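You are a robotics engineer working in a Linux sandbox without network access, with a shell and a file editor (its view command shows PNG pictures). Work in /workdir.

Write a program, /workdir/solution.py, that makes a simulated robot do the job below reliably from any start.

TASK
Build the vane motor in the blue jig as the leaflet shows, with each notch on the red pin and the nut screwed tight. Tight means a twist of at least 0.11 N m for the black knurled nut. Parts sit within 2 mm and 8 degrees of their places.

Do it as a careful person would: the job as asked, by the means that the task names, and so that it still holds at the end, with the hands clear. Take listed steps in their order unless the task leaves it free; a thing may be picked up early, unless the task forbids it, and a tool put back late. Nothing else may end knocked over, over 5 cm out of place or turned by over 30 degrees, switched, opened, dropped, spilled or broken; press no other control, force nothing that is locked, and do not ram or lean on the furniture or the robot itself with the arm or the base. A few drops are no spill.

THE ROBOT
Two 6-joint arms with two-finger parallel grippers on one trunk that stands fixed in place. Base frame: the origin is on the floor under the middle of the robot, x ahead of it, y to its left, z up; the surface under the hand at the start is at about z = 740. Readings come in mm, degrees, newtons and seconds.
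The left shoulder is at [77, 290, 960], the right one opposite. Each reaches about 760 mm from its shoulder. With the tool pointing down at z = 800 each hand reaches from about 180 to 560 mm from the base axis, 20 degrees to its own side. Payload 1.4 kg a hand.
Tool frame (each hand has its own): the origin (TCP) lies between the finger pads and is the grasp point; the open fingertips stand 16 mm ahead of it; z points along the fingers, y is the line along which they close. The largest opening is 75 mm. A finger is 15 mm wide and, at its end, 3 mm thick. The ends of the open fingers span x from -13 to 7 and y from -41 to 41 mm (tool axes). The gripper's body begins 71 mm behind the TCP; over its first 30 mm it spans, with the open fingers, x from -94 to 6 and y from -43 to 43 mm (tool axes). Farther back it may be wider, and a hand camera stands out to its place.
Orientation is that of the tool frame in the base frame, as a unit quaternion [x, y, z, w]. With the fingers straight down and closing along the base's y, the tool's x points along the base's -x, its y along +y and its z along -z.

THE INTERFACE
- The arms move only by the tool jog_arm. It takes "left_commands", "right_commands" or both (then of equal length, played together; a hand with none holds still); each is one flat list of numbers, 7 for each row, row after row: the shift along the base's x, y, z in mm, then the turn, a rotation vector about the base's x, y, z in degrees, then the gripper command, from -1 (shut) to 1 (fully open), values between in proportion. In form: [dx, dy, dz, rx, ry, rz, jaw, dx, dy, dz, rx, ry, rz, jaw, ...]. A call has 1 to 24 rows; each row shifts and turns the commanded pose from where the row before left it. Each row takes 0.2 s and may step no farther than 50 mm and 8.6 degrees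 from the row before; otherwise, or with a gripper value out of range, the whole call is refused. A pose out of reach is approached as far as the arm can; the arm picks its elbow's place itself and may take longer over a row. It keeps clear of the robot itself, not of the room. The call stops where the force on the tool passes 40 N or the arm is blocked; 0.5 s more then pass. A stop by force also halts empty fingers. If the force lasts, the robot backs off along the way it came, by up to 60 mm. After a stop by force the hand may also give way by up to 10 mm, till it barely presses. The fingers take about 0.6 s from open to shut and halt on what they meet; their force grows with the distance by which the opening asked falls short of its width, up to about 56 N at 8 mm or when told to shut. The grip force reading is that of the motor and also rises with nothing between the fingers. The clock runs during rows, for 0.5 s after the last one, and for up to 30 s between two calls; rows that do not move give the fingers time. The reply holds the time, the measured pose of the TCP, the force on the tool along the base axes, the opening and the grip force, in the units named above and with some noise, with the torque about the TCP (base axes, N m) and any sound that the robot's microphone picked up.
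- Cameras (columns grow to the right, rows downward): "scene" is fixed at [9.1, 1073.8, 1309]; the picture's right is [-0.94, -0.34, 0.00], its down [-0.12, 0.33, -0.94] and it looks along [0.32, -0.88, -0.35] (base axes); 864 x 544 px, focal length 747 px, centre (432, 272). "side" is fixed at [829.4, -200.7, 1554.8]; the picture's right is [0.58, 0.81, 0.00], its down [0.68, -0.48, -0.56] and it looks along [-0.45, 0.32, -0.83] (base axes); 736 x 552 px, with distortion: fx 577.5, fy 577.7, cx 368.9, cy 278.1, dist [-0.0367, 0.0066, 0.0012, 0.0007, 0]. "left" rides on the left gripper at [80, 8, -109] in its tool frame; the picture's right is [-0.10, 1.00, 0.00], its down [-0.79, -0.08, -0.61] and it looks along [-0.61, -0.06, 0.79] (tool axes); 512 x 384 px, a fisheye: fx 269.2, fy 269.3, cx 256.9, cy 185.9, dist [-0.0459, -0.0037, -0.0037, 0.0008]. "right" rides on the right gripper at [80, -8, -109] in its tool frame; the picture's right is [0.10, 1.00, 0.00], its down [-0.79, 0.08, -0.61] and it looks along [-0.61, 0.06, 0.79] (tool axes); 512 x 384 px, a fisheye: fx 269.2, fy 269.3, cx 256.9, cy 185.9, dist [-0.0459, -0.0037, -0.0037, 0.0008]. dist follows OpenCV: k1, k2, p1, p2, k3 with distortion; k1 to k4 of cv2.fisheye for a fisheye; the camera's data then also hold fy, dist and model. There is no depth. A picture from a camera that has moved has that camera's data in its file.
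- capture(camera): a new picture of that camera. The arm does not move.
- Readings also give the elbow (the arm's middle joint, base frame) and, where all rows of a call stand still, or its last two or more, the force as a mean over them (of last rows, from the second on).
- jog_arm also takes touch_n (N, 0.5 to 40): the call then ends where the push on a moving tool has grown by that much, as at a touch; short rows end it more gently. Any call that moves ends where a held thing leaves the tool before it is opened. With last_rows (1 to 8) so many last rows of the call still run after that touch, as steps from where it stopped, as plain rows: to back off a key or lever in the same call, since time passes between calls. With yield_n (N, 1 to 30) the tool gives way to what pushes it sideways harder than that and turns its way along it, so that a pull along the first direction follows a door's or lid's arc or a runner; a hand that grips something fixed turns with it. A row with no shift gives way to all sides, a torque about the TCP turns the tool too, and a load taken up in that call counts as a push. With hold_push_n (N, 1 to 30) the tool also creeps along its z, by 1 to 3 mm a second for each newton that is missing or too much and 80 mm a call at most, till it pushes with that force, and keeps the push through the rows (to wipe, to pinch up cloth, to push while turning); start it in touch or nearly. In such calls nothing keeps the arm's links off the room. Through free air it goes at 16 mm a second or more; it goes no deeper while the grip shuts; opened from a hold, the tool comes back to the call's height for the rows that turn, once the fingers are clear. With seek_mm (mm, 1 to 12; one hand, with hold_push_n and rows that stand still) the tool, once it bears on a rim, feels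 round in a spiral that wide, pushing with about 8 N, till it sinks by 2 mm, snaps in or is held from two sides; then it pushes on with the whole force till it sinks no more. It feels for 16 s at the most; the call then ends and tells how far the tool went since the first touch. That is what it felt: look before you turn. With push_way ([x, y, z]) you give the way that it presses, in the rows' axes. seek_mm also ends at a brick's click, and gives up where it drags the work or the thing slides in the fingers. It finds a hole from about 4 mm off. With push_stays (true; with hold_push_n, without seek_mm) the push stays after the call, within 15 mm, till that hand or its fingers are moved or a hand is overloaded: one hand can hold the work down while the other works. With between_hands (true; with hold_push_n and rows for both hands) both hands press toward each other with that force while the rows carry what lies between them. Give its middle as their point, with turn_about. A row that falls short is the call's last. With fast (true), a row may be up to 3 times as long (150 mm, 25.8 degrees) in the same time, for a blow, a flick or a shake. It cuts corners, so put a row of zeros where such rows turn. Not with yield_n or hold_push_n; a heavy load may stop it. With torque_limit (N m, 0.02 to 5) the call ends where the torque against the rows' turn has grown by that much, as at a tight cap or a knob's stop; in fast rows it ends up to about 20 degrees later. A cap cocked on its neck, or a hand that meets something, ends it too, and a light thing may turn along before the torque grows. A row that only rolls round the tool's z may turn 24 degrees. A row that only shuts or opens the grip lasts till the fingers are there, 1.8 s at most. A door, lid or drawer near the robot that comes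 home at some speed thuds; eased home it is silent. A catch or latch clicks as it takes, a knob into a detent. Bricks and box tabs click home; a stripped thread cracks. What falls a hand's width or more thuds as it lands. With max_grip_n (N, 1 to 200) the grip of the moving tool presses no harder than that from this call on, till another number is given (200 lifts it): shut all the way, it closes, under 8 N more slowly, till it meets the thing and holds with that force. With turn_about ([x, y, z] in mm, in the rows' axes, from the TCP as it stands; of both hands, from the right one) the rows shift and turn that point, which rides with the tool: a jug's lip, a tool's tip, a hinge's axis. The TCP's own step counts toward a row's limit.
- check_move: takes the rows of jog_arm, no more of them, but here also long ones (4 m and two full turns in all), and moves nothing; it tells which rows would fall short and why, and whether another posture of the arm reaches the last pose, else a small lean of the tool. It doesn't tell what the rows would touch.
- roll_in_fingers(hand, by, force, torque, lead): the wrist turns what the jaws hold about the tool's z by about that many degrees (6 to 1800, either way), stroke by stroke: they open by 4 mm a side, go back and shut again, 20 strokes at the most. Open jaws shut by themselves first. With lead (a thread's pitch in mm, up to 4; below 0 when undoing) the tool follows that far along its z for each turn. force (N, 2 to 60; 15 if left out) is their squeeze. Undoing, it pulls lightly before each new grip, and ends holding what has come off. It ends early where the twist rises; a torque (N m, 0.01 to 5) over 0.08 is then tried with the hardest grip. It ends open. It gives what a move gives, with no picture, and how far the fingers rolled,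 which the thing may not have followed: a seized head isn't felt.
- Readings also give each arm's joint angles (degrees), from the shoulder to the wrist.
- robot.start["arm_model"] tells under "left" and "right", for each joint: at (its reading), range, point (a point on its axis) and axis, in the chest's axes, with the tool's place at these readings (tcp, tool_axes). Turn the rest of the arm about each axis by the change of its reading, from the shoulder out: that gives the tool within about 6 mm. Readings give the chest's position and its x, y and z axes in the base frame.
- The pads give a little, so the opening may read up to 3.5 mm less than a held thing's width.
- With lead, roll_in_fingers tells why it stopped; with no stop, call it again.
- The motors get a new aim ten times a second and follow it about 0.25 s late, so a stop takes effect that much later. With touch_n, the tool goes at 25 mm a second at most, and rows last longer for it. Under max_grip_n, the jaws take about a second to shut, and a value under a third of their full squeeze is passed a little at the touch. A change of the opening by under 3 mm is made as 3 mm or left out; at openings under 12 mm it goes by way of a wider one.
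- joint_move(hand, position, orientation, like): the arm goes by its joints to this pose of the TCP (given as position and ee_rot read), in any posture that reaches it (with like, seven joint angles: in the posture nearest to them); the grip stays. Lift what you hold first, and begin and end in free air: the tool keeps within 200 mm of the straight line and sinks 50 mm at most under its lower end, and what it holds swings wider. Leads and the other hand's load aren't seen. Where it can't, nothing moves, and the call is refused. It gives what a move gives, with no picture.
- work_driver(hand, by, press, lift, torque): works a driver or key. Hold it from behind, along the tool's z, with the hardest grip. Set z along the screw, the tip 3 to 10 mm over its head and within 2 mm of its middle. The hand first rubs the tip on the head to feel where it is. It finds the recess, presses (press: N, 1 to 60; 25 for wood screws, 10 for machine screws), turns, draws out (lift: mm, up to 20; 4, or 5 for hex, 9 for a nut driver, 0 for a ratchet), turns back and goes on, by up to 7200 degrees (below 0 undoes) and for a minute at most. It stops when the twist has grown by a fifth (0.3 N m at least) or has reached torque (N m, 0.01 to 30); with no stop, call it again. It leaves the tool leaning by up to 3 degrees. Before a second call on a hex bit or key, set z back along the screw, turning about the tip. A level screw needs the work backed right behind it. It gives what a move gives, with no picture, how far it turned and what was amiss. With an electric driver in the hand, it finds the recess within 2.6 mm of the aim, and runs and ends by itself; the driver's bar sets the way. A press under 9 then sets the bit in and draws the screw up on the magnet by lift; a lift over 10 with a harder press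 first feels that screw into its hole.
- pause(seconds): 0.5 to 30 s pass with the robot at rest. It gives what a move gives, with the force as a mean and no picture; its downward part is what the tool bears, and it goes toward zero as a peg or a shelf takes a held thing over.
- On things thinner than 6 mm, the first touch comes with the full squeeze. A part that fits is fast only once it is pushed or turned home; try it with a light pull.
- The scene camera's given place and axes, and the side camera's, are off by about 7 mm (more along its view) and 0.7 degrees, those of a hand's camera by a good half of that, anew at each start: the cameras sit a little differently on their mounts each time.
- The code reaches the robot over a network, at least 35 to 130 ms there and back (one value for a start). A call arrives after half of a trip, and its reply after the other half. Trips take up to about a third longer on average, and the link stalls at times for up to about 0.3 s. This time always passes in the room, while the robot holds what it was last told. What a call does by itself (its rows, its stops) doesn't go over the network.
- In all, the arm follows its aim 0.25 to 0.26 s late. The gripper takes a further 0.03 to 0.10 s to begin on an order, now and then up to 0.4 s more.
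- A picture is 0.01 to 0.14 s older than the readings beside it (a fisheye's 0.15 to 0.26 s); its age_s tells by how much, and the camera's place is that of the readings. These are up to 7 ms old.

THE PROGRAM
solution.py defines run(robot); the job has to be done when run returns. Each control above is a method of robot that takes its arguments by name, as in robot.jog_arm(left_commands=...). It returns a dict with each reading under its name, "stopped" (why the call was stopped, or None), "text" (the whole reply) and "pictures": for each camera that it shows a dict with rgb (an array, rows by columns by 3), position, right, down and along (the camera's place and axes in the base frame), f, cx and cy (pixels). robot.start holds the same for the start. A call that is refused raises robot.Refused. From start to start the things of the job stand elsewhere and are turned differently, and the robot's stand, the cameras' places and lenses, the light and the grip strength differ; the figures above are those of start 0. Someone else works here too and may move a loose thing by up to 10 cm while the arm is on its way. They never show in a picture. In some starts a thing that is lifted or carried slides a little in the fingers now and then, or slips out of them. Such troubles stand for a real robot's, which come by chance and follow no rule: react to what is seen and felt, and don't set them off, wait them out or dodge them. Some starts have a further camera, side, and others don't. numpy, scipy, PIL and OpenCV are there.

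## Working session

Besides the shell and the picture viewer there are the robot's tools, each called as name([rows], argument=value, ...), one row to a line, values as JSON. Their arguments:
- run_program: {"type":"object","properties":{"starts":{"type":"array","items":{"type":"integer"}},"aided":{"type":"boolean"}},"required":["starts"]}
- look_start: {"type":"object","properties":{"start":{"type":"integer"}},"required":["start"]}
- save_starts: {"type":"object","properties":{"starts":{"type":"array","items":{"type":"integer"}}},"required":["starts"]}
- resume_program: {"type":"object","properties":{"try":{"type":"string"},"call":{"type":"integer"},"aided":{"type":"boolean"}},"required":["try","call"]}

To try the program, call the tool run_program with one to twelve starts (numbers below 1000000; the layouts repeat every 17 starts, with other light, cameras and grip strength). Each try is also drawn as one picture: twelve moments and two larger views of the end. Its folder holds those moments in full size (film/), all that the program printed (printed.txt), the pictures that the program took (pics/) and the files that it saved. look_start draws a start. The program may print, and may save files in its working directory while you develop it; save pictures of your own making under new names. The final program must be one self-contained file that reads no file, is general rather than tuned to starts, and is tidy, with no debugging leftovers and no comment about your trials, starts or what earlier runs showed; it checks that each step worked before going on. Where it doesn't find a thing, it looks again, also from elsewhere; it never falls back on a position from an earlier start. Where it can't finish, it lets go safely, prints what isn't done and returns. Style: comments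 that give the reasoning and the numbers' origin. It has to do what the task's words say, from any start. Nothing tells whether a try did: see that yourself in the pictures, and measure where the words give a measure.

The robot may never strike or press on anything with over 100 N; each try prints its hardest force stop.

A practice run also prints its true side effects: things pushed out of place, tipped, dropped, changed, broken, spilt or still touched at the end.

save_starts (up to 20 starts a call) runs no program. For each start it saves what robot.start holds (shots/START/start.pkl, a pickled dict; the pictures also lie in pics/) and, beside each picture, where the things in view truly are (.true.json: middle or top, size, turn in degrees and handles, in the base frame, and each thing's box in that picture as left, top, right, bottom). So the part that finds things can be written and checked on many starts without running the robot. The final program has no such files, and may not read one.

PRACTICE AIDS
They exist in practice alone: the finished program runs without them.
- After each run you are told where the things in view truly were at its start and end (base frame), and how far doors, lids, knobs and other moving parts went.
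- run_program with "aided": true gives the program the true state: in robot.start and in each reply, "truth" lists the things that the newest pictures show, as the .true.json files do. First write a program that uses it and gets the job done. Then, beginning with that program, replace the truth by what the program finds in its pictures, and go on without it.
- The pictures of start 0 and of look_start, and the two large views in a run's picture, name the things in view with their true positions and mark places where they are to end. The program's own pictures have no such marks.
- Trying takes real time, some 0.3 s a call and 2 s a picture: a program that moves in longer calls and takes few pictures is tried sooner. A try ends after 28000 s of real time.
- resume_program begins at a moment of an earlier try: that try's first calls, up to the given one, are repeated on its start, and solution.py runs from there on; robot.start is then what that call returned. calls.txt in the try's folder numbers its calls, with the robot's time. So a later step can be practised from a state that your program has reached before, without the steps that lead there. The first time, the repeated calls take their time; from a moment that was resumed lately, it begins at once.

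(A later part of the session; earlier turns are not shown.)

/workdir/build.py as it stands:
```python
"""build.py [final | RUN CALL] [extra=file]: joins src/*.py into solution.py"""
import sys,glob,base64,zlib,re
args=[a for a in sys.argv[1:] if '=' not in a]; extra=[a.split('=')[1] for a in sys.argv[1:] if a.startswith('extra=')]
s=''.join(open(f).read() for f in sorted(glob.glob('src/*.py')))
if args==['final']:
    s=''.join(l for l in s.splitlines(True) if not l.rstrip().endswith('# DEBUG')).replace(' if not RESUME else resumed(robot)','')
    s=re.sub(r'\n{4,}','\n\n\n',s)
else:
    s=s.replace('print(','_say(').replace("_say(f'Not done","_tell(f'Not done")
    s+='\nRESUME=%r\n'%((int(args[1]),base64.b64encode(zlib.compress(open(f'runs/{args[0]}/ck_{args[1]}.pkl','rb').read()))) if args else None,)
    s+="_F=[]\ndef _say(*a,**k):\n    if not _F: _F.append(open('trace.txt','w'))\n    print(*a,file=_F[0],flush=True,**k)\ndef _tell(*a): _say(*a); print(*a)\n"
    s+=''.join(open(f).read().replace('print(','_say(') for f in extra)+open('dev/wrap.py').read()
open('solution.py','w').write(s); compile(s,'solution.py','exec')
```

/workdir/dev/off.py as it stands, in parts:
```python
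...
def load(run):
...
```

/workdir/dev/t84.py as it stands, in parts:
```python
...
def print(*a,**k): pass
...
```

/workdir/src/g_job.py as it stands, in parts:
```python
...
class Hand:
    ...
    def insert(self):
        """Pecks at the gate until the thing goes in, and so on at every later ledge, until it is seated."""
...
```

```bash
cd /workdir && cat src/f_survey.py; cat dev/sum.py; ls runs | tail -30
```

```text
# ---------------------------------------------------------------- what lies where

# Poses from which the left hand sees its half of the bench: x, y, z, yaw and lean.
# They keep clear of a leaflet that stands as near as 500 mm. The right hand's are mirrored.
OVERVIEWS = ((250, 180, 950, 0, 0), (370, 160, 940, -10, 5), (450, 140, 930, -15, 15), (400, 60, 930, -35, 15))
FURTHER_VIEWS = ((300, 280, 900, 40, 0), (400, 250, 900, 30, 15), (380, -20, 900, -50, 30), (300, 40, 900, -60, 0))
PARKED = (250, 330, 950, 0, 0)
LOOSE = (HOLDER, LOWER_PLATE, UPPER_PLATE, BEARING, BEARING, CYLINDER, ROTOR, NUT)


def own_pose(arm, x, y, z, yaw, lean):
    return pose((x, y * arm.side, z), tool_axes(yaw * arm.side, lean))


def best_views(thing, pictures, blockers):
    """The three pictures that show most of a thing from nearest by."""
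    def merit(picture):
        points = carry(thing.frame, thing.shape.points[::10])
        shown = (picture.shows(points) & picture.in_view(points, blockers)).mean()
        return shown ** 2 / np.linalg.norm(picture.camera[:3, 3] - thing.frame[:3, 3]) ** 2
    return sorted(pictures, key=merit)[::-1][:3]


def locate(shape, guess, picture, span, yaws=(0,), blockers=()):
    """Fits a thing that stands on the bench within span of the guess, turned by about one of the yaws."""
    def fits(guesses):
        return [Fit(shape, frame, [picture], ON_BENCH, blockers=blockers) for frame in guesses]

    step = max(1.2, np.linalg.norm(picture.camera[:3, 3] - guess[:3, 3]) / 130)
    # A notch is too small to be sought before the rim is found; the cylinder's bore is off-centre, though.
    fit = max(fits(search(shape, guess, picture, span, step, yaws[::15] if shape is CYLINDER else yaws)[:3]),
              key=lambda fit: fit.support)
    if shape.name == 'holder':  # its long edges hold a fit even where the ends have caught wrongly
        return max(fits(fit.frame @ pose((x, 0, 0)) for x in (0, -3.5, 3.5)), key=lambda fit: fit.support)
    if shape is CYLINDER and len(yaws) > 1:
        return max(fits(search(shape, fit.frame, picture, 2, 1, yaws, 400)[:5]),
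                   key=lambda fit: fit.support + 0.15 * fit.support_of(NOTCH))
    if shape.on_side:  # where nothing tells which way round it lies, the guess stands
        def sign(fit):
            return 5 * streaks(fit.frame, picture) if shape is FALLEN else fit.support + fit.support_of(BOSS)
        for f in fits(fit.frame @ upright(0, 0, 0, yaw) for yaw in (0, 180) if span in (10, 16)): print('   ends', round(yaw_of(f.frame)), round(f.support, 2), round(sign(f), 2))  # DEBUG
        return max(fits(fit.frame @ upright(0, 0, 0, yaw) for yaw in (0, 180)),
                   key=lambda fit: sign(fit) + 0.08 * fit.frame[:3, 0] @ guess[:3, 0])
    if shape in PLATES:
        fit.frame = to_notch(fit.frame, picture, guess)
    return fit


def all_yaws(shape):
    """The turns to try for a thing whose yaw is not known; a plate's notch is sought by itself."""
    if shape is VANE or shape.on_side:
        return range(0, 180, 10)
    return {HOLDER: range(0, 360, 5), CYLINDER: range(0, 360, 3), ROTOR: range(0, 90, 10)}.get(shape, (0,))


class Bench:
    """Keeps the jig, the parts in it, and the loose things."""

    def __init__(self, arms):
        self.arms, self.calibration = arms, Calibration(arms)
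        self.loose, self.built = [], []
        self.holder = None
        self.corners = None  # of the stretch of bench that things have been seen on
        self.edge = None     # the y at which the brown table begins

    def stack(self, jig):
        """The parts built in so far, for a pose of the jig."""
        return [Thing(part.shape, jig @ part.frame) for part in self.built]

    def things(self, but=None):
        jig = self.calibration.jig
        return [Thing(JIG, jig), *self.stack(jig), *(t for t in self.loose if t is not but)]

    def obstacles(self, but=None):
        """Points on all things, on the brown table, and on a wall that leans as the leaflet does."""
        (near, _, _), (far, _, _) = self.corners
        wall = [[far + 15 + 0.73 * height, y, TABLE + height] for height in range(0, 260, 10) for y in range(-300, 300, 15)]
        table = [[x, self.edge + y * y, TABLE + 20] for x in np.arange(near - 60, far + 60, 5) for y in range(12)]
        return np.concatenate([carry(t.frame, t.shape.seen_from(np.array([300, 0, 3000.0]))[0])
                               for t in self.things(but)] + [wall, table])

    def park(self, arm):
        if apart(arm.tool(), own_pose(arm, *PARKED)) > 40:
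            arm.travel(own_pose(arm, *PARKED))

    def call(self, arm):
        """Makes room for one arm to work."""
        self.park(self.arms[arm is self.arms[0]])

    def tour(self, arm, views):
        """Takes a picture from each of these poses."""
        self.call(arm)
        arm.set_jaw(75)
        pictures = []
        for view in views:
            try:
                arm.travel(view)
                pictures.append(arm.look())
            except Trouble as trouble:
                print(f'A view is left out: {trouble}.')
        return pictures

    def calibrate(self, arm, views):
        """Takes pictures of the bench, and then of the jig from many sides; returns them all."""
        calibration, pictures = self.calibration, self.tour(arm, [own_pose(arm, *view) for view in views])[::-1]
        for picture in pictures:
            calibration.see_fingers(picture)
        for picture in pictures:
            if calibration.jig is None:
                calibration.jig = calibration.find_jig(picture)
        if calibration.jig is None:
            return pictures
        for picture in pictures:
            calibration.see_jig(picture)
        for view in self.views_of(arm, raised(calibration.jig, 20), 4):
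            for picture in self.tour(arm, [view]):
                pictures.append(picture)
                calibration.see_jig(picture)
        return pictures

    def views_of(self, arm, target, count):
        """Poses at a safe height that show the target beside the fingertips, from far-apart sides."""
        views = []
        for yaw in range(-135, 136, 15):
            for lean in (0, 15, 30):
                axes = tool_axes(yaw, lean)
                eye, sight = axes @ arm.mount[:3, 3], axes @ [-0.37, 0, 0.93]
                distance = (SAFE + 30 + eye[2] - target[2, 3]) / -sight[2]
                view = pose(target[:3, 3] - distance * sight - eye, axes)
                if arm.joints_for(view)[1] > 6 and view[0, 3] > BEAM_X and arm.hidden(view, Thing(BEARING, target)) == 0:
                    views.append((yaw, lean, view))
        chosen = views[:1]
        while len(chosen) < min(count, len(views)):
            chosen.append(max(views, key=lambda v: min(np.hypot(v[0] - c[0], 2 * (v[1] - c[1])) for c in chosen)))
        return [view for *_, view in sorted(chosen, key=lambda v: v[0])]

    def spot(self, sought, pictures, weak, lost=None):
        """The thing of this shape that the pictures show best and that is not known yet.

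        A thing in plain view has a merit over 0.7, a chance likeness seldom over 0.5.
        So a weak match is only for when no more pictures are to come.
        """
        least, best = 0.15 if weak else 0.55, None
        others = [thing for thing in self.things(lost) if thing.slot is None]
        # The rotor stands on a foot of 8 mm and topples at a touch; the others have to drop for that.
        for shape in (shape for shape in LOOKS if shape.name == sought.name and (lost or shape in (sought, FALLEN))):
            for score, place in candidates(shape, pictures, 3, others):
                merit, frame = self.judge(shape, score, place, pictures, others)
                if merit > least:
                    least, best = merit, Thing(shape, upright(*frame[:2, 3], TABLE, yaw_of(frame)))
            if least > 0.75:
                break
        return best

    @staticmethod
    def judge(shape, score, place, pictures, others):
        """The merit and the fitted pose of a place that has this score for looking like the shape."""
        views = best_views(Thing(shape, place), pictures, others)
        long = shape is HOLDER or shape.on_side  # a map shows the middle of these only roughly
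        fits = [locate(shape, place, view, min(shape.radius / 2, 35) if long else 6, all_yaws(shape), others)
                for view in views[:2]]
        supports = [fit.support for fit in fits]
        merit = score + np.mean(supports) - 0.5
        if shape is BEARING:  # from afar its rings blur into one another, but nothing else has their colours
            merit = score + max(score, *supports) - 0.5
        elif long:  # one view may fit by chance, or the wrong way round, so the same pose has to fit three
            supports = [np.mean([locate(shape, fit.frame, view, 6, (0,), others).support for view in views])
                        for fit in fits]
            merit = 3 * (max(supports) - 0.42)
            if shape is HOLDER:  # its support is over 0.9, but the leaflet's lines lend it up to 0.7
                merit = score + 3 * (max(supports) - 0.85)
        print('   ', 'fallen' * int(shape.on_side), shape.name, place[:2, 3], round(score, 2), [(round(float(f.support), 2), round(yaw_of(f.frame))) for f in fits], np.round(supports, 2) if long else '', round(merit, 2))  # DEBUG
        best = fits[np.argmax(supports)]
        return merit, best.frame if best.support > 0.6 else place

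    def pocket(self, plate, pictures):
        """How much the brightness varies across the rim of a bearing pocket: over 0.25, on a plain face under 0.11."""
        others, changes = self.things(plate), [0]
        for picture in best_views(plate, pictures, others):
            frame = Fit(LOWER_PLATE, plate.frame, [picture], ON_BENCH, blockers=others).frame
            rings = [carry(frame, hoop(radius, 10)) for radius in range(11, 19)]
            seen = np.all([picture.shows(points) & picture.in_view(points, others) for points in rings], axis=0)
            changes += list(np.ptp(np.log([picture.colours(points).mean(1) + 10 for points in rings]), axis=0)[seen])
        return np.mean(changes)

    def survey(self):
        """Calibrates both arms and finds every loose thing, if need be with a second round of pictures."""
        if self.holder: return  # DEBUG
        pictures = []
        for views in (OVERVIEWS, FURTHER_VIEWS):
            pictures += [picture for arm in self.arms for picture in self.calibrate(arm, views)]
            missing = self.take_stock(pictures, views is FURTHER_VIEWS)
            if missing is None:
                return
        raise Trouble(f'the {missing.name} is not in sight')

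    def take_stock(self, pictures, last):
        """Notes where everything lies; returns the first shape that is not found."""
        print('  jig views', [self.calibration.views_of_jig(arm) for arm in self.arms])  # DEBUG
        if min(self.calibration.views_of_jig(arm) for arm in self.arms) < 3:
            return JIG
        for picture in pictures:
            picture.locate()
        self.loose, missing = [], list(LOOSE)
        for weak in (False, last):  # a half-hidden thing may show only when its neighbours are known
            for shape in list(missing):
                if thing := self.spot(shape, pictures, weak):
                    self.loose.append(thing)
                    missing.remove(shape)
        if missing:
            return missing[0]
        plates = [thing for thing in self.loose if thing.shape in PLATES]
        print('   pockets', [round(self.pocket(plate, pictures), 2) for plate in plates])  # DEBUG
        for plate, shape in zip(sorted(plates, key=lambda plate: self.pocket(plate, pictures)), PLATES):
            plate.shape = shape
        self.corners = np.tile(self.calibration.jig[:3, 3], (2, 1))
        self.widen(self.things())
        self.edge = self.brown_table(pictures)
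        self.holder = next(thing for thing in self.loose if thing.shape is HOLDER)
        self.loose += [Thing(VANE, None, slot) for slot in VANE_SLOTS]
        self.update(self.holder, self.holder.frame)
        return None

    def widen(self, things):
        points = np.concatenate([self.corners, *(carry(thing.frame, thing.shape.points) for thing in things)])
        self.corners = np.array([points.min(0), points.max(0)])

    def brown_table(self, pictures):
        """A table 20 mm higher adjoins the bench on the left. Unless seen, it counts as touching the parts."""
        depth = (GRID[:, 0, 0] > self.corners[0, 0]) & (GRID[:, 0, 0] < self.corners[1, 0])
        brown = seen = 0
        for view in (Map(picture, 0) for picture in pictures):
            brown = brown + ((view.warm > 0.2) * view.weight)[depth].sum(0)
            seen = seen + view.weight[depth].sum(0)
        line = GRID[0, :, 1]
        return min(line[(brown > 0.7 * seen) & (line > self.corners[1, 1] - 20)], default=self.corners[1, 1])

    def update(self, thing, frame):
        """Stands a thing upright at a fitted pose, by the least turn that its symmetry allows."""
        if isinstance(thing.shape, Fallen) and tilt_of(frame) > 45:
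            spin = upright(0, 0, 0, np.degrees(np.arctan2(frame[2, 1], frame[2, 0])))  # a swing leaves x on top
            thing.shape, frame = thing.shape.better, frame @ spin @ thing.shape.righted
        period = 360 if thing is self.holder else PARTS[thing.shape].period
        turn = wrapped(yaw_of(frame) - yaw_of(thing.frame), period) if period else 0
        thing.frame = upright(*frame[:3, 3], yaw_of(thing.frame) + turn)
        for vane in self.loose:
            if vane.slot is not None:
                vane.frame = self.holder.frame @ upright(vane.slot, 0, 4, 90)

    def check(self, thing, picture, span, turned=False):
        """Fits a thing again near its known place, and tells whether it is there."""
        may_lean = thing.strayed and thing.shape.standing in PLATES and not thing.shape.on_side
        if may_lean:
            self.check_plate(thing, picture)
        if thing is self.holder or thing.slot is not None:
            # The holder's long edges fix a vane far better than its own short ones do.
            vanes = [vane for vane in self.loose if vane.slot is not None]
            shape = Shape('holder', *HOLDER.prisms, *(Prism((4, 10), 4, 27, (vane.slot, 0)) for vane in vanes))
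            others = [other for other in self.things(self.holder) if other not in vanes]
            thing, fit = self.holder, locate(shape, self.holder.frame, picture, span,
                                             (-6, -3, 0, 3, 6) if turned else (0,), others)
        else:
            fit = locate(thing.shape, thing.frame, picture, span,
                         all_yaws(thing.shape) if turned else (0,), self.things(thing))
        print('   check', thing.shape.name, fit.count, round(fit.support, 2), report(gap(thing.frame, fit.frame)), 'z', round(fit.frame[2, 3], 1), 'notch', round(fit.support_of(NOTCH), 2))  # DEBUG
        there = fit.support > 0.55 and fit.count > max(20, thing.shape.radius)  # a glimpse does not fix a large thing
        if turned and thing.shape is CYLINDER:  # a faint notch is believed only where it was seen before
            as_before = abs(yaw_of(inverse(thing.frame) @ fit.frame)) < 10
            there &= fit.support > 0.65 and (fit.support_of(NOTCH) > 0.2 or as_before)
        if there and may_lean and tilt_of(fit.frame) > 4:
            thing.frame = fit.frame
        elif there:
            self.update(thing, fit.frame)
        return there

    def check_plate(self, plate, picture):
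        """Finds which face of a plate is up, and whether one side of it rests on a neighbour."""
        others = self.things(plate)
        fit = locate(LOWER_PLATE, plate.frame, picture, 16, blockers=others)
        top = fit.frame @ pose(10 * UP)
        sight = picture.camera[:3, 3] - top[:3, 3]  # along this a guess can rise and still match the picture
        guesses = [moved(top, tilt * np.r_[29 * sight / sight[2], axis]) @ pose(-10 * UP)
                   for tilt in (0.15, 0.33) for axis in hoop(1, 0, range(0, 360, 60))]
        leaning = best_fit(LOWER_PLATE, guesses, picture, spread([4, 4, 2.5], 5), blockers=others)
        print('   plate', round(fit.support, 2), round(tilt_of(fit.frame), 1), 'leaning', round(leaning.support, 2), round(tilt_of(leaning.frame), 1), leaning.frame[:3, 3].round(1))  # DEBUG
        fit = leaning if leaning.support > fit.support + 0.1 else fit
        if fit.support > 0.55:
            plate.frame, standing = fit.frame, plate.shape.standing
            print('   pocket', round(self.pocket(plate, [picture]), 2))  # DEBUG
            right = (self.pocket(plate, [picture]) > 0.17) == (standing is UPPER_PLATE)
            plate.shape = standing if right else UPTURNED[standing]

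    def check_nut(self, nut, picture):
        """Finds which face is up. In a close look a boss on top gains 0.45 to 0.85 of support, chance under 0.2."""
        plain, boss = (locate(shape, nut.frame, picture, 10, blockers=self.things(nut)) for shape in (NUT, UPTURNED[NUT]))
        print('   boss', round(plain.support, 2), round(boss.support, 2), round(boss.support_of(BOSS), 2))  # DEBUG
        nut.shape = UPTURNED[NUT] if boss.support + boss.support_of(BOSS) - plain.support > 0.33 else NUT

    def check_round(self, thing, picture):
        """Like check, from higher up; the neighbours are fitted too, so that the fingers can avoid them."""
        for other in self.loose:
            near = apart(other.frame, thing.frame) < 70 + other.shape.radius
            if near and other is not thing and other.slot is None and (other is not self.holder or thing.slot is None):
                self.check(other, picture, 14)
        return self.check(thing, picture, 16, True)

    def seek(self, thing):
        """Looks for a thing that has been moved: first round its last place, then all over the bench."""
        thing = thing if thing.slot is None else self.holder
        arms = sorted(self.arms, key=lambda arm: -arm.side * thing.frame[1, 3])
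        pictures = []
        for views, arm in itertools.product((None, OVERVIEWS, FURTHER_VIEWS), arms):
            pictures += self.tour(arm, [own_pose(arm, *v) for v in views] if views else self.views_of(arm, thing.frame, 3))
            found = pictures and self.spot(thing.shape, pictures, views is FURTHER_VIEWS and arm is arms[1], thing)
            if found:
                thing.shape, thing.strayed = found.shape, True
                self.update(thing, found.frame)
                self.edge = max(self.edge, carry(thing.frame, thing.shape.points)[:, 1].max())
                return self.widen([thing])
        raise Trouble(f'the {thing.shape.name} is not in sight')

    def stops(self, thing):
        """Free places on the bench, well apart, where a thing can be set down for a while."""
        places = GRID[::8, ::8].reshape(-1, 3)
        places = places[((places > self.corners[0] + 10) & (places < self.corners[1] - 10))[:, :2].all(1)]
        places = places[(places[:, 0] > BEAM_X + 65) & (places[:, 1] < self.edge - thing.shape.radius - 20)]
        for other in self.things(thing):
            places = places[~other.shape.covers(carry(inverse(other.frame), places), min(thing.shape.radius + 20, 49))]
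        # Both arms reach best about 350 mm ahead of the robot, midway between them.
        chosen = []
        for place in sorted(places, key=lambda place: np.hypot(place[0] - 350, place[1] / 2)):
            if len(chosen) < 8 and all(np.linalg.norm(place - other) > 60 for other in chosen):
                chosen.append(place)
        return [upright(*place[:2], TABLE, yaw) for place in chosen
                for yaw in ((0, 45, 90, 135) if thing.shape is VANE or isinstance(thing.shape, Fallen) else (0,))]


"""sum.py RUN...: one line per move; -s: one line per run"""
import sys,re,glob
short='-s' in sys.argv
for run in [r for a in sys.argv[1:] if a!='-s' for r in sorted(glob.glob('/workdir/runs/'+a+'*'))]:
    T=open(run+'/trace.txt').read(); n=int(run.split('start')[-1]); print('####',run.split('/')[-1],'L',n%17,end=' ' if short else '\n')
    for b in T.split('\n== ')[1:]:
        h=b.split('\n')[0]; m=re.match(r'(.*) call (\d+) (\w)\w+ \((-?\d+), (-?[\d.]{1,3})\d*\) cost (\S+)',h)
        pl=re.findall(r'placed (\d+) (\S+) \[([^\]]*)\]',b); bad=[l[:130] for l in b.split('\n') if l.startswith(('!!','Not done'))]
        if short: print(''.join(w[0] for w in m[1].split())+str(b.count('  peck') or b.count('  stroke'))+'a'*b.count('askew')+'+'*(len(pl)-1),*['\n   @%s %s\n  '%(m[2],x) for x in bad],end=' ')
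        else: print(m[1],m[2],m[3],m[4],m[5],'c',m[6],'at',b.count('   at '),'peck',b.count('  peck'),'ask',b.count('askew'),*(['pl',len(pl),pl[-1][1],re.sub(' +',' ',pl[-1][2])] if pl else []),*bad)
    print()
034_start215
034_start216
034_start217
034_start218
034_start219
034_start220
034_start221
034_start222
034_start223
035_start224
035_start225
035_start226
035_start227
035_start228
035_start229
035_start230
035_start231
035_start232
035_start233
035_start234
035_start238
036_start0
037_start230
038_start230
039_start213
040_start213
041_start213
042_start232
043_start232
044_start232
```

```bash
cd /workdir && cat src/b_vision.py; cat dev/wrap.py; cat runs/035_start232/printed.txt | tail -40
```

```text
# ---------------------------------------------------------------- pictures

def sample(image, pixels, kind=cv2.INTER_LINEAR):
    """The image at a two-dimensional array of pixel positions; zero outside it."""
    return cv2.remap(image, pixels.astype(np.float32), None, kind)


def edge_field(image, blur):
    """Per pixel the cosine and sine of twice the gradient's angle, faded where it is weak."""
    smooth = cv2.GaussianBlur(image, (0, 0), blur)
    dx, dy = (cv2.Sobel(smooth, cv2.CV_32F, *order, scale=1 / 8) for order in ((1, 0), (0, 1)))
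    xx, yy, xy = (dx * dx).sum(2), (dy * dy).sum(2), (dx * dy).sum(2)
    return np.dstack([xx - yy, 2 * xy]) / (xx + yy + 12)[..., None]


class Picture:
    """One picture of a hand camera. Its place follows the arm's newest calibration."""

    def __init__(self, arm, data):
        self.arm, self.lens = arm, data
        self.rgb = data['rgb'].astype(np.float32)
        self.joints = arm.joints
        self.fingers = Fingers(arm.opening)
        self.edges = edge_field(self.rgb, 0.9)
        self.free = self.free_part()
        self.locate()

    def locate(self):
        self.tool = self.arm.truly(self.joints)
        self.camera = self.tool @ self.arm.eye()

    def free_part(self):
        """1 where neither the gripper (all rows from 268 on) nor the lens's rim shows."""
        rows, columns = np.indices(self.rgb.shape[:2])
        hidden = (rows > 268) | (np.hypot(columns - self.lens['cx'], rows - self.lens['cy']) > 262)
        hidden = hidden.astype(np.uint8)
        for side in (1, -1):
            corners = self.through_lens(carry(inverse(self.arm.eye()), self.fingers.corners(side)))
            for k in range(0, len(corners) - 3, 3):
                cv2.fillConvexPoly(hidden, cv2.convexHull(np.int32(corners[k:k + 6].round())), 1)
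        hidden[[0, -1]] = hidden[:, [0, -1]] = 1
        return 1 - cv2.dilate(hidden, np.ones((5, 5))).astype(np.float32)

    def drift(self, earlier):
        """By how many pixels the scene has moved since an earlier picture."""
        before, now = (np.uint8(picture.rgb.mean(2)) for picture in (earlier, self))
        corners = cv2.goodFeaturesToTrack(before, 60, 0.02, 8, mask=np.uint8(self.free))
        if corners is None:
            return 0
        found = cv2.calcOpticalFlowPyrLK(before, now, corners, None)[0]
        return np.percentile(np.linalg.norm(found - corners, axis=2), 70)  # a held thing stays put

    def through_lens(self, points):
        radius = np.hypot(points[..., 0], points[..., 1]) + 1e-9
        angle = np.minimum(np.arctan2(radius, points[..., 2]), 1.4)
        scale = angle * np.polyval([*self.lens['dist'][::-1], 1], angle * angle) / radius
        return np.stack([self.lens['f'] * scale * points[..., 0] + self.lens['cx'],
                         self.lens['fy'] * scale * points[..., 1] + self.lens['cy']], -1)

    def project(self, points):
        return self.through_lens(carry(inverse(self.camera), points))

    def shows(self, points):
        return sample(self.free, self.project(points)[None])[0] > 0.9

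    def colours(self, points):
        return sample(self.rgb, self.project(points)[None])[0]

    def red(self, points):
        """Which points show the vanes' red: 1.7 to 2.4 times their green, where bronze has 1.2."""
        colours = self.colours(points)
        return (colours[:, 0] > 1.45 * colours[:, 1]) & self.shows(points)

    def in_view(self, points, blockers):
        """Which points none of the blockers hides."""
        free = np.ones(len(points), bool)
        for thing in blockers:
            if free.any():
                local = inverse(thing.frame)
                free[free] = ~thing.shape.hides(carry(local, points[free]), carry(local, self.camera[:3, 3]))
        return free

    def across(self, points, tangents):
        """Pixels of edge points, the edges' normals there, and the pixels per mm along them."""
        pixels = self.project(points)
        along = (self.project(points + 0.01 * tangents) - pixels) / 0.01
        length = np.linalg.norm(along, axis=1) + 1e-9
        return pixels, along[:, ::-1] * [1, -1] / length[:, None], length

    def nearest_edges(self, pixels, normals, reach):
        """How far along each normal the likeliest edge lies, and how strong it is."""
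        steps = np.arange(-reach - 1, reach + 1.01, 0.5)
        line = pixels[:, None] + normals[:, None] * steps[:, None]
        profile = sum(sample(self.rgb, line + k * normals[:, None, ::-1] * [1, -1], cv2.INTER_CUBIC)
                      for k in (-1, 0, 1)) / 3
        change = (profile[:, 3:] - profile[:, :-3]) / 1.5
        slope = np.linalg.norm(change, axis=2)
        before, peak, after = slope[:, :-2], slope[:, 1:-1], slope[:, 2:]
        strength = np.where((peak > before) & (peak >= after) & (peak > 3.5), peak, 0)
        offset = steps[1:-4] + 0.75 + np.clip(
            0.25 * (before - after) / np.minimum(before - 2 * peak + after, -1e-6), -0.5, 0.5)
        # The lens spreads the brighter side over the darker one by up to a quarter pixel.
        offset += 0.17 * np.sign(change.sum(2))[:, 1:-1] * np.minimum(strength / 40, 1.5)
        merit = strength / (strength + 10) * np.exp(-0.5 * (offset / (0.6 * reach)) ** 2)
        best = np.arange(len(pixels)), merit.argmax(1)
        return offset[best], strength[best]


def usable_edges(shape, frame, picture, blockers):
    """The shape's edge samples that nothing hides and no neighbouring edge blurs."""
    points, tangents, source = shape.seen_from(carry(inverse(frame), picture.camera[:3, 3]))
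    world = carry(frame, points)
    good = picture.shows(world) | isinstance(shape, Fingers)
    good[good] = picture.in_view(world[good], blockers)
    pixels, normals, length = picture.across(world[good], tangents[good] @ frame[:3, :3].T)
    aside = np.abs(normals @ pixels.T - (normals * pixels).sum(1)[:, None])
    close = np.linalg.norm(pixels[:, None] - pixels, axis=2) ** 2 - aside ** 2 < 1.6 ** 2
    blurred = (close & (aside > 0.7) & (aside < 2.8)).any(1)
    # From afar that leaves too little of a bearing, but its rings blur alike on all sides.
    good[good] = ~(blurred & (blurred.sum() < 0.6 * len(blurred))) & (length > 0.3)
    return points[good], tangents[good], source[good]


class Fit:
    """Pulls a shape from a guessed pose onto the edges in some pictures.

    doubt holds the guess's six standard deviations along the given axes. The
    results are frame, information (of the pictures alone, for one pixel of
    noise), count of samples, and support, the share of them that found an edge.
    """

    def __init__(self, shape, guess, pictures, doubt, axes=np.eye(3), blockers=(), reach=4):
        turn = np.kron(np.eye(2), axes)
        prior = turn @ np.diag(1 / doubt ** 2) @ turn.T
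        self.frame = guess
        for number, pixels in enumerate((reach, reach, 3, 2, 2)):
            if number % 2 == 0:
                edges = [usable_edges(shape, self.frame, p, blockers) for p in pictures]
            rows = [self.measure(p, *e, pixels) for p, e in zip(pictures, edges) if len(e[0])]
            rows = np.concatenate(rows) if rows else np.zeros((0, 9))
            slopes, offset, strength, self.source = rows[:, :6], *rows[:, 6:].T
            twist = np.zeros(6)
            for width in (0.5 * pixels, 0.3 * pixels, 0.2 * pixels):
                weight = strength / (strength + 15) / (1 + ((offset - slopes @ twist) / width) ** 2)
                self.information = slopes.T * weight @ slopes
                twist = np.linalg.solve(self.information + prior,
                                        slopes.T @ (weight * offset) + prior @ gap(self.frame, guess))
            self.frame = moved(self.frame, twist)
        self.found = (strength > 0) & (np.abs(offset - slopes @ twist) < 0.8)
        self.count = len(rows)
        self.support = self.found.sum() / (self.count + 5)

    def measure(self, picture, points, tangents, source, reach):
        world = carry(self.frame, points)
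        pixels, normals, _ = picture.across(world, tangents @ self.frame[:3, :3].T)
        slopes = np.stack([((picture.project(world + 0.01 * way) - pixels) * normals).sum(1) / 0.01
                           for way in np.eye(3)], 1)
        return np.column_stack([slopes, np.cross(world - self.frame[:3, 3], slopes),
                                *picture.nearest_edges(pixels, normals, reach), source])

    def support_of(self, prism):
        own = self.source == prism
        return self.found[own].sum() / (own.sum() + 3)


def best_fit(shape, guesses, picture, doubt, **options):
    """Edges lie a few pixels apart, so a fit may catch on the wrong one; several starts cure that."""
    return max((Fit(shape, guess, [picture], doubt, **options) for guess in guesses),
               key=lambda fit: fit.support)


def search(shape, guess, picture, span, step, yaws=(0,), most=120):
    """Poses round the guess, one for each yaw, the best match of the outline first."""
    line = np.linspace(-span, span, 2 * int(span / step) + 1)
    shifts = np.stack(np.meshgrid(line, line, [0]), -1).reshape(-1, 3)
    results = []
    for yaw in yaws:
        frame = guess @ upright(0, 0, 0, yaw)
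        points, tangents = (rows[::len(rows) // most + 1]
                            for rows in shape.profile(carry(inverse(frame), picture.camera[:3, 3])))
        points = carry(frame, points)
        x, y = picture.across(points, tangents @ frame[:3, :3].T)[1].T
        pixels = picture.project(points + shifts[:, None])
        free = sample(picture.free, pixels)
        agreement = (sample(picture.edges, pixels) * np.c_[x * x - y * y, 2 * x * y]).sum(2)
        score = (agreement * free).sum(1) / (free.sum(1) + len(points) / 4)  # a glimpse is not a match
        results.append((score.max(), pose(shifts[score.argmax()]) @ frame))
    return [frame for _, frame in sorted(results, key=lambda result: -result[0])]


def streaks(frame, picture):
    """How the brightness varies along the +x end of a fallen rotor: by 0.05 to 0.25 on the thread, 0.02 on the square."""
    eye = (carry(inverse(frame), picture.camera[:3, 3]) - 19.7 * UP) * [0, 1, 1]
    eye /= np.linalg.norm(eye)
    line = np.linspace([27.5, 0, 19.7], [35.5, 0, 19.7], 17) + 3.8 * eye
    strips = [carry(frame, line + np.cross(eye, [aside, 0, 0])) for aside in (-1.5, 0, 1.5)]
    if not picture.shows(np.concatenate(strips)).all():
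        return 0.035  # a hidden end speaks for neither
    return np.mean([np.log(picture.colours(strip).mean(1) + 10).std() for strip in strips])


def to_notch(frame, picture, otherwise):
    """A plate's frame, turned to where the picture shows its notch, or else as the other frame is.

    The notch has too few edge samples for a fit, but over its 13 degrees the colour at the
    rim differs from that of the face just inside: by 0.3 and more, against 0.15 by chance.
    """
    angles = np.arange(-180, 180, 0.5)
    rings = [carry(frame, hoop(radius, 10, angles)) for radius in (22, 23, 25.7, 26.6, 27.5)]
    colours = np.log([picture.colours(points) + 10 for points in rings])
    change = np.linalg.norm(colours[2:] - colours[:2].mean(0), axis=2).mean(0)
    change /= change + 0.3
    plain = 1.6 * (uniform_filter1d(change, 25, mode='wrap') - uniform_filter1d(change, 67, mode='wrap'))
    hidden = uniform_filter1d(1.0 * ~picture.shows(rings[-1]), 41, mode='wrap') > 0.01
    plain = uniform_filter1d(plain, 5, mode='wrap') * ~hidden
    print('   notch', angles[plain.argmax()], round(plain.max(), 2), 'before', round(yaw_of(inverse(frame) @ otherwise), 1))  # DEBUG
    return frame @ upright(0, 0, 0, angles[plain.argmax()] if plain.max() > 0.24 else yaw_of(inverse(frame) @ otherwise))




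# ======== practice wrapper ========
import pickle as _pk, traceback as _tb, time as _time, io as _io
np.set_printoptions(suppress=True,linewidth=200)
class _Log:
    def __init__(s,robot): s.r=robot; s.start=robot.start; s.Refused=robot.Refused; s.log=[]; s.notes=[]; s.base=0; s.start0=robot.start
    def __getattr__(s,name):
        f=getattr(s.r,name)
        def g(**k):
            r=f(**k); s.log.append((name,k,r)); return r
        return g
for _k,_v in (('UP_NUT',UPTURNED[NUT]),('UP_LOW',UPTURNED[LOWER_PLATE]),('UP_UPP',UPTURNED[UPPER_PLATE]),('RIM_LOW',ON_RIM[LOWER_PLATE]),('RIM_UPP',ON_RIM[UPPER_PLATE])): globals()[_k]=_v
del _v
Thing.strayed=False; Kinematics.span=75; Way.taking=0; Job.moves=0
_NAMED={k:v for k,v in globals().items() if isinstance(v,Shape) or v is ENDWISE or (isinstance(v,type) and v.__module__==Shape.__module__)}
def _named(): return _NAMED
class _P(_pk.Pickler):
    def persistent_id(s,o):
        if o is LOG: return 'LOG'
        if isinstance(o,(Shape,type,Part)): return next((k for k,v in _named().items() if v is o),None)
    def reducer_override(s,o):
        import copyreg
        if any(type(o) is v for v in _named().values()) and not isinstance(o,Shape): return (copyreg._reconstructor,(type(o),object,None),o.__dict__)
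        return NotImplemented
class _U(_pk.Unpickler):
    def persistent_load(s,k): return globals()[k]
def checkpoint(job):
    with open('ck_%d.pkl'%(LOG.base+len(LOG.log)),'wb') as f: _P(f).dump((job,LOG.start0))
def resumed(robot):
    import base64,zlib
    job,LOG.start0=_U(_io.BytesIO(zlib.decompress(base64.b64decode(RESUME[1])))).load(); LOG.base=RESUME[0]
    for a in job.arms: a.refused=getattr(a,'refused',[])
    if 'patch' in globals(): patch(job)
    return job
_run=run
def run(robot):
    global LOG
    LOG=_Log(robot); t=_time.process_time()
    LOG.start0={k:({c:{a:b for a,b in p.items() if a!='rgb'} for c,p in v.items()} if k=='pictures' else v) for k,v in robot.start.items()}
    try: _run(LOG)
    except BaseException: _tb.print_exc()
    print('calls',len(LOG.log),'cpu %.0f'%(_time.process_time()-t))
    _pk.dump((LOG.start0,LOG.log,LOG.notes),open('log.pkl','wb'))
Not done: fit the upper plate, fit the bearing, fit the nut, tighten the nut. Stopped because the upper plate is not where it was.
calls 627 cpu 258
```

```bash
cd /workdir && ls runs/035_start231 | grep -v ck_ ; tail -c 1500 runs/035_start231/calls.txt; python3 - <<'E'
import pickle,sys
sys.path.insert(0,'dev')
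s,log,notes=pickle.load(open('runs/035_start231/log.pkl','rb'))
for n,k,r in log[::-1]:
    if r.get('truth'):
        for t in r['truth']: print(t)
        break
E
```

```text
calls.txt
film
film.png
log.pkl
pics
printed.txt
solution.py
trace.txt
11.6 s joint_move
549 1015.6 s jog_arm
550 1015.8 s capture
551 1016.9 s pause
552 1017.0 s capture
553 1019.1 s jog_arm
554 1020.7 s jog_arm
555 1022.7 s jog_arm
556 1031.2 s jog_arm
557 1033.9 s jog_arm
558 1035.3 s jog_arm
559 1037.9 s jog_arm
560 1038.0 s capture
561 1039.2 s pause
562 1039.2 s capture
563 1041.8 s jog_arm
564 1046.6 s jog_arm
565 1048.0 s jog_arm
566 1048.8 s joint_move
567 1052.5 s jog_arm
568 1052.6 s capture
569 1053.7 s pause
570 1053.8 s capture
571 1056.2 s jog_arm
572 1064.0 s jog_arm
573 1066.7 s jog_arm
574 1068.1 s jog_arm
575 1070.7 s jog_arm
576 1070.8 s capture
577 1071.9 s pause
578 1072.0 s capture
579 1074.5 s jog_arm
580 1078.7 s jog_arm
581 1080.4 s jog_arm
582 1081.2 s joint_move
583 1084.4 s jog_arm
584 1084.5 s capture
585 1085.6 s pause
586 1085.7 s capture
587 1088.2 s jog_arm
588 1096.0 s jog_arm
589 1098.6 s jog_arm
590 1100.0 s jog_arm
591 1102.6 s jog_arm
592 1102.7 s capture
593 1103.9 s pause
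594 1104.0 s capture
595 1106.7 s jog_arm
596 1111.9 s jog_arm
597 1113.5 s jog_arm
598 1114.3 s joint_move
599 1118.3 s jog_arm
600 1118.4 s capture
601 1119.5 s pause
602 1119.6 s capture
603 1122.2 s jog_arm
604 1129.6 s jog_arm
605 1132.7 s jog_arm
606 1134.1 s jog_arm
607 1136.7 s jog_arm
608 1136.8 s capture
609 1138.0 s pause
610 1138.1 s capture
611 1140.6 s jog_arm
612 1148.5 s jog_arm
613 1151.5 s jog_arm
614 1152.9 s jog_arm
615 1155.5 s jog_arm
616 1155.6 s capture
617 1156.8 s pause
618 1156.9 s capture
619 1162.1 s jog_arm
{'name': 'ball bearing', 'centre': [500.0, 0.0, 765.0], 'size': [28.0, 28.0, 8.0], 'yaw': 11.0, 'tilt': 0, 'foot_top_z': [761.0, 769.0]}
{'name': 'bronze end plate', 'centre': [500.0, 0.0, 769.0], 'size': [58.0, 58.0, 10.0], 'yaw': -90.0, 'tilt': 180, 'foot_top_z': [764.0, 774.0]}
{'name': 'ball bearing', 'centre': [500.0, 0.0, 807.0], 'size': [28.0, 28.0, 8.0], 'yaw': -158.0, 'tilt': 0, 'foot_top_z': [803.0, 811.0]}
{'name': 'bronze end plate', 'centre': [500.0, 0.0, 803.0], 'size': [58.0, 58.0, 10.0], 'yaw': -90.0, 'tilt': 0, 'foot_top_z': [798.0, 808.0]}
{'name': 'dark motor cylinder', 'centre': [500.0, 0.0, 786.0], 'size': [58.0, 58.0, 24.0], 'yaw': -89.0, 'tilt': 0, 'foot_top_z': [774.0, 798.0]}
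{'name': 'slotted rotor', 'centre': [500.0, 0.0, 786.0], 'size': [40.0, 40.0, 76.0], 'yaw': -94.0, 'tilt': 0, 'foot_top_z': [748.0, 824.0]}
{'name': 'fibre vane', 'centre': [515.0, -1.0, 785.0], 'size': [10.0, 4.0, 23.0], 'yaw': 176.0, 'tilt': 0, 'foot_top_z': [774.0, 797.0]}
{'name': 'fibre vane', 'centre': [483.0, 1.0, 785.0], 'size': [10.0, 4.0, 23.0], 'yaw': -3.0, 'tilt': 0, 'foot_top_z': [774.0, 797.0]}
{'name': 'fibre vane', 'centre': [499.0, -15.0, 785.0], 'size': [10.0, 4.0, 23.0], 'yaw': 86.0, 'tilt': 0, 'foot_top_z': [774.0, 797.0]}
{'name': 'fibre vane', 'centre': [501.0, 16.0, 785.0], 'size': [10.0, 4.0, 23.0], 'yaw': -93.0, 'tilt': 0, 'foot_top_z': [774.0, 797.0]}
{'name': 'black knurled nut', 'centre': [500.0, 0.0, 819.0], 'size': [27.0, 27.0, 16.0], 'yaw': 20.0, 'tilt': 0, 'foot_top_z': [811.0, 827.0]}
{'name': 'blue tray', 'centre': [420.0, 472.0, 771.0], 'size': [205.0, 200.0, 22.0], 'yaw': -90.0, 'tilt': 0, 'foot_top_z': [760.0, 782.0]}
{'name': 'yellow-taped bundle', 'centre': [185.0, -580.0, 758.0], 'size': [38.0, 220.0, 35.0], 'yaw': -179.0, 'tilt': 0, 'foot_top_z': [740.0, 775.0]}
{'name': 'red-taped bundle', 'centre': [115.0, -580.0, 758.0], 'size': [38.0, 220.0, 35.0], 'yaw': -180.0, 'tilt': 0, 'foot_top_z': [740.0, 775.0]}
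{'name': 'nylon parts holder', 'centre': [419.0, -125.0, 756.0], 'size': [48.0, 192.0, 33.0], 'yaw': 99.0, 'tilt': 0, 'foot_top_z': [740.0, 773.0]}
{'name': 'blue-taped bundle', 'centre': [45.0, -580.0, 758.0], 'size': [38.0, 220.0, 35.0], 'yaw': 179.0, 'tilt': 0, 'foot_top_z': [740.0, 775.0]}
```

```bash
cd /workdir && cat > dev/fin.py <<'E'
"""fin.py RUN...: final true places of cylinder and plates against the jig"""
import pickle,sys,glob,numpy as np
for run in [r for a in sys.argv[1:] for r in sorted(glob.glob('/workdir/runs/'+a+'*'))]:
    try: s,log,notes=pickle.load(open(run+'/log.pkl','rb'))
    except Exception as e: print(run,e); continue
    if 'Not done' in open(run+'/printed.txt').read(): continue
    jig=None; fin=None
    for n,k,r in log:
        for t in r.get('truth') or []:
            if 'jig' in t['name']: jig=t
    for n,k,r in log[::-1]:
        if r.get('truth') and any('cylinder' in t['name'] for t in r['truth']): fin=r['truth']; break
    if not fin: continue
    ax=next(t for t in fin if 'nut' in t['name'])['centre']
    out=[]
    for t in fin:
        if any(w in t['name'] for w in ('plate','cylinder')):
            out.append('%s(%+.0f,%+.0f,%.0f y%+.0f)'%(t['name'].split()[-1][:3],t['centre'][0]-ax[0],t['centre'][1]-ax[1],t['centre'][2],t['yaw']+90))
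    print(run.split('/')[-1],ax,jig and (jig['centre'][:2],jig['yaw']),*out)
    del log
E
python3 dev/fin.py 029 030 032 034 035
```

```text
029_start162 [350.0, 100.0, 819.0] None pla(+0,+0,769 y+0) pla(+0,+0,803 y+0) cyl(+0,+0,786 y+0)
029_start165 [550.0, 150.0, 819.0] None pla(+0,+0,769 y+0) pla(+0,+0,803 y+0) cyl(+1,+0,786 y+0)
029_start167 [500.0, 150.0, 819.0] None pla(+0,+0,769 y-1) pla(+0,+0,803 y+0) cyl(+0,+0,786 y+0)
029_start168 [450.0, 100.0, 819.0] None pla(+0,+0,769 y+0) pla(+0,+0,803 y+0) cyl(+0,+0,786 y+0)
029_start176 [500.0, 50.0, 819.0] None pla(+0,+0,769 y+0) pla(+0,+0,803 y+2) cyl(+0,+0,786 y+0)
030_start169 [400.0, 150.0, 819.0] None pla(+0,+0,769 y+0) pla(+0,+0,803 y-1) cyl(-1,+0,786 y+0)
030_start170 [500.0, 100.0, 819.0] None pla(+0,+0,769 y+0) pla(+0,+0,803 y+1) cyl(+0,+0,786 y+0)
030_start175 [400.0, 100.0, 819.0] None pla(+0,+0,769 y+1) pla(+0,+0,803 y+0) cyl(+1,+0,786 y+0)
030_start177 [450.0, 100.0, 819.0] None pla(+0,+0,769 y+0) pla(+0,+0,803 y+0) cyl(+0,+0,786 y+0)
030_start180 [500.0, 0.0, 819.0] None pla(+0,+0,769 y+0) pla(+0,+0,803 y+2) cyl(+0,+0,786 y+1)
030_start191 [350.0, 100.0, 819.0] None pla(+0,+0,769 y+0) pla(+0,+0,803 y+0) cyl(+0,+0,786 y-1)
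032_start201 [500.0, 150.0, 819.0] None pla(+0,+0,769 y+0) pla(+0,+0,803 y+2) cyl(+0,+0,786 y-1)
032_start202 [450.0, 100.0, 819.0] None pla(+0,+0,769 y+0) pla(+0,+0,803 y+0) cyl(+1,+0,786 y+0)
032_start203 [400.0, 150.0, 819.0] None pla(+0,+0,769 y+0) pla(+0,+0,803 y-1) cyl(-1,+0,786 y+0)
032_start205 [500.0, 100.0, 819.0] None pla(+0,+0,769 y+0) pla(+0,+0,803 y+2) cyl(+1,+0,786 y+0)
032_start206 [500.0, -50.0, 819.0] None pla(+0,+0,769 y+0) pla(+0,+0,803 y+0) cyl(-1,+0,786 y+0)
032_start207 [450.0, 0.0, 819.0] None pla(+0,+0,769 y+0) pla(+0,+0,803 y+0) cyl(+1,+0,786 y+0)
032_start208 [350.0, 100.0, 819.0] None pla(+0,+0,769 y+0) pla(+0,+0,803 y+0) cyl(-1,+0,786 y-4)
032_start209 [400.0, 100.0, 819.0] None pla(+0,+0,769 y+0) pla(+0,+0,803 y+1) cyl(+0,+0,786 y+0)
032_start210 [500.0, 50.0, 819.0] None pla(+0,-1,769 y+1) pla(+0,+0,803 y+1) cyl(+1,+0,786 y+0)
032_start211 [450.0, 100.0, 819.0] None pla(+0,+0,769 y+0) pla(+0,+0,803 y+1) cyl(+0,+0,786 y+0)
034_start212 [450.0, 100.0, 819.0] None pla(+0,+0,769 y+0) pla(+0,+0,803 y-1) cyl(+1,+1,786 y+0)
034_start214 [500.0, 0.0, 819.0] None pla(+0,+0,769 y+1) pla(+0,+0,803 y+2) cyl(+1,+0,786 y+0)
034_start215 [450.0, 0.0, 819.0] None pla(+0,+0,769 y+0) pla(+0,+0,803 y+1) cyl(+0,+0,786 y+0)
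034_start216 [550.0, 150.0, 819.0] None pla(+0,+0,769 y+0) pla(+0,+0,803 y+1) cyl(+1,+0,786 y+0)
034_start217 [450.0, 150.0, 819.0] None pla(+0,+0,769 y+0) pla(+0,+0,803 y+0) cyl(+0,+0,786 y+0)
034_start218 [500.0, 150.0, 819.0] None pla(+0,+0,769 y+0) pla(+0,+0,803 y+1) cyl(+0,+0,786 y+0)
034_start219 [450.0, 100.0, 819.0] None pla(+0,+0,769 y+0) pla(+0,-1,803 y+2) cyl(+1,+0,786 y+0)
034_start220 [400.0, 150.0, 819.0] None pla(+0,+0,769 y+0) pla(+0,+0,803 y+1) cyl(-1,+0,786 y-1)
034_start222 [500.0, 100.0, 819.0] None pla(+0,+0,769 y+0) pla(+0,+0,803 y+1) cyl(+0,+0,786 y+0)
034_start223 [500.0, -50.0, 819.0] None pla(+0,+0,769 y+0) pla(+0,+0,803 y+0) cyl(+1,+0,786 y+0)
035_start224 [450.0, 0.0, 819.0] None pla(+0,+0,769 y+0) pla(+0,+0,803 y+0) cyl(+1,+0,786 y+0)
035_start225 [350.0, 100.0, 819.0] None pla(+0,+0,769 y-1) pla(+0,+0,803 y-1) cyl(-1,+0,786 y+0)
035_start226 [400.0, 100.0, 819.0] None pla(+0,+0,769 y+0) pla(+0,+0,803 y+2) cyl(+0,+0,786 y+0)
035_start227 [500.0, 50.0, 819.0] None pla(+0,+0,769 y-1) pla(+0,+0,803 y+1) cyl(+0,+0,786 y+1)
035_start228 [450.0, 100.0, 819.0] None pla(+0,+0,769 y+0) pla(+0,+0,803 y+0) cyl(+1,+0,786 y+0)
035_start229 [450.0, 100.0, 819.0] None pla(+0,+0,769 y+0) pla(+0,+0,803 y+0) cyl(+0,+0,786 y+0)
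035_start231 [500.0, 0.0, 819.0] None pla(+0,+0,769 y+0) pla(+0,+0,803 y+0) cyl(+0,+0,786 y+1)
035_start233 [550.0, 150.0, 819.0] None pla(+0,+0,769 y+0) pla(+0,+0,803 y+1) cyl(+0,+0,786 y+0)
035_start234 [450.0, 150.0, 819.0] None pla(+0,-1,769 y+0) pla(+0,+0,803 y+1) cyl(-1,+0,786 y+0)
035_start238 [500.0, 100.0, 819.0] None pla(+0,+0,769 y-1) pla(+0,+0,803 y+0) cyl(+1,+0,786 y+0)
```

```bash
cd /workdir && sed -i 's/(-?\[\\d.\]{1,3})\\d\*\\) cost/(-?[\\d.]{1,3})\\d*\\) +(?:endwise )?cost/' dev/sum.py && grep -n "m=re.match" dev/sum.py && python3 dev/sum.py -s 042 038; python3 build.py && tail -3 solution.py && grep -c "" solution.py; df -h . | tail -1; du -sh runs
```

```text
7:        h=b.split('\n')[0]; m=re.match(r'(.*) call (\d+) (\w)\w+ \((-?\d+), (-?[\d.]{1,3})\d*\) +(?:endwise )?cost (\S+)',h)
#### 042_start232 L 11 upoif0 upoif0 
   @288 !! STOP call 299 stopped in row 5 (right hand): the held thing left the tool; the comma []
   
   @288 !! the right arm fell short: stopped in row 5 (right hand): the held thing left the tool; the commanded pose is now the measured o
   upoif0 
   @324 !! the fingers shut without the upper plate
   upoif0 upoif0 
   @361 !! the upper plate is not where it was
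   up1 b0 
   @397 !! the bearing is not where it was
   b1 
   @412 !! bias 422 [ 0.  -0.7  1.  -0.3  0.1  0.7]
   n1 s14 
   @459 !! bias 533 [-0.   0.2 -1.1  0.5 -0.   0. ]
   
#### 038_start230 L 9 roif0 r1 c0 c1 v1 v1 v1 v1 up1 b0 b1 n0 n1a+ s12 
    except BaseException: _tb.print_exc()
    print('calls',len(LOG.log),'cpu %.0f'%(_time.process_time()-t))
    _pk.dump((LOG.start0,LOG.log,LOG.notes),open('log.pkl','wb'))
2197
/dev/vda        252G   14G   68G  17% /
10G	runs
```

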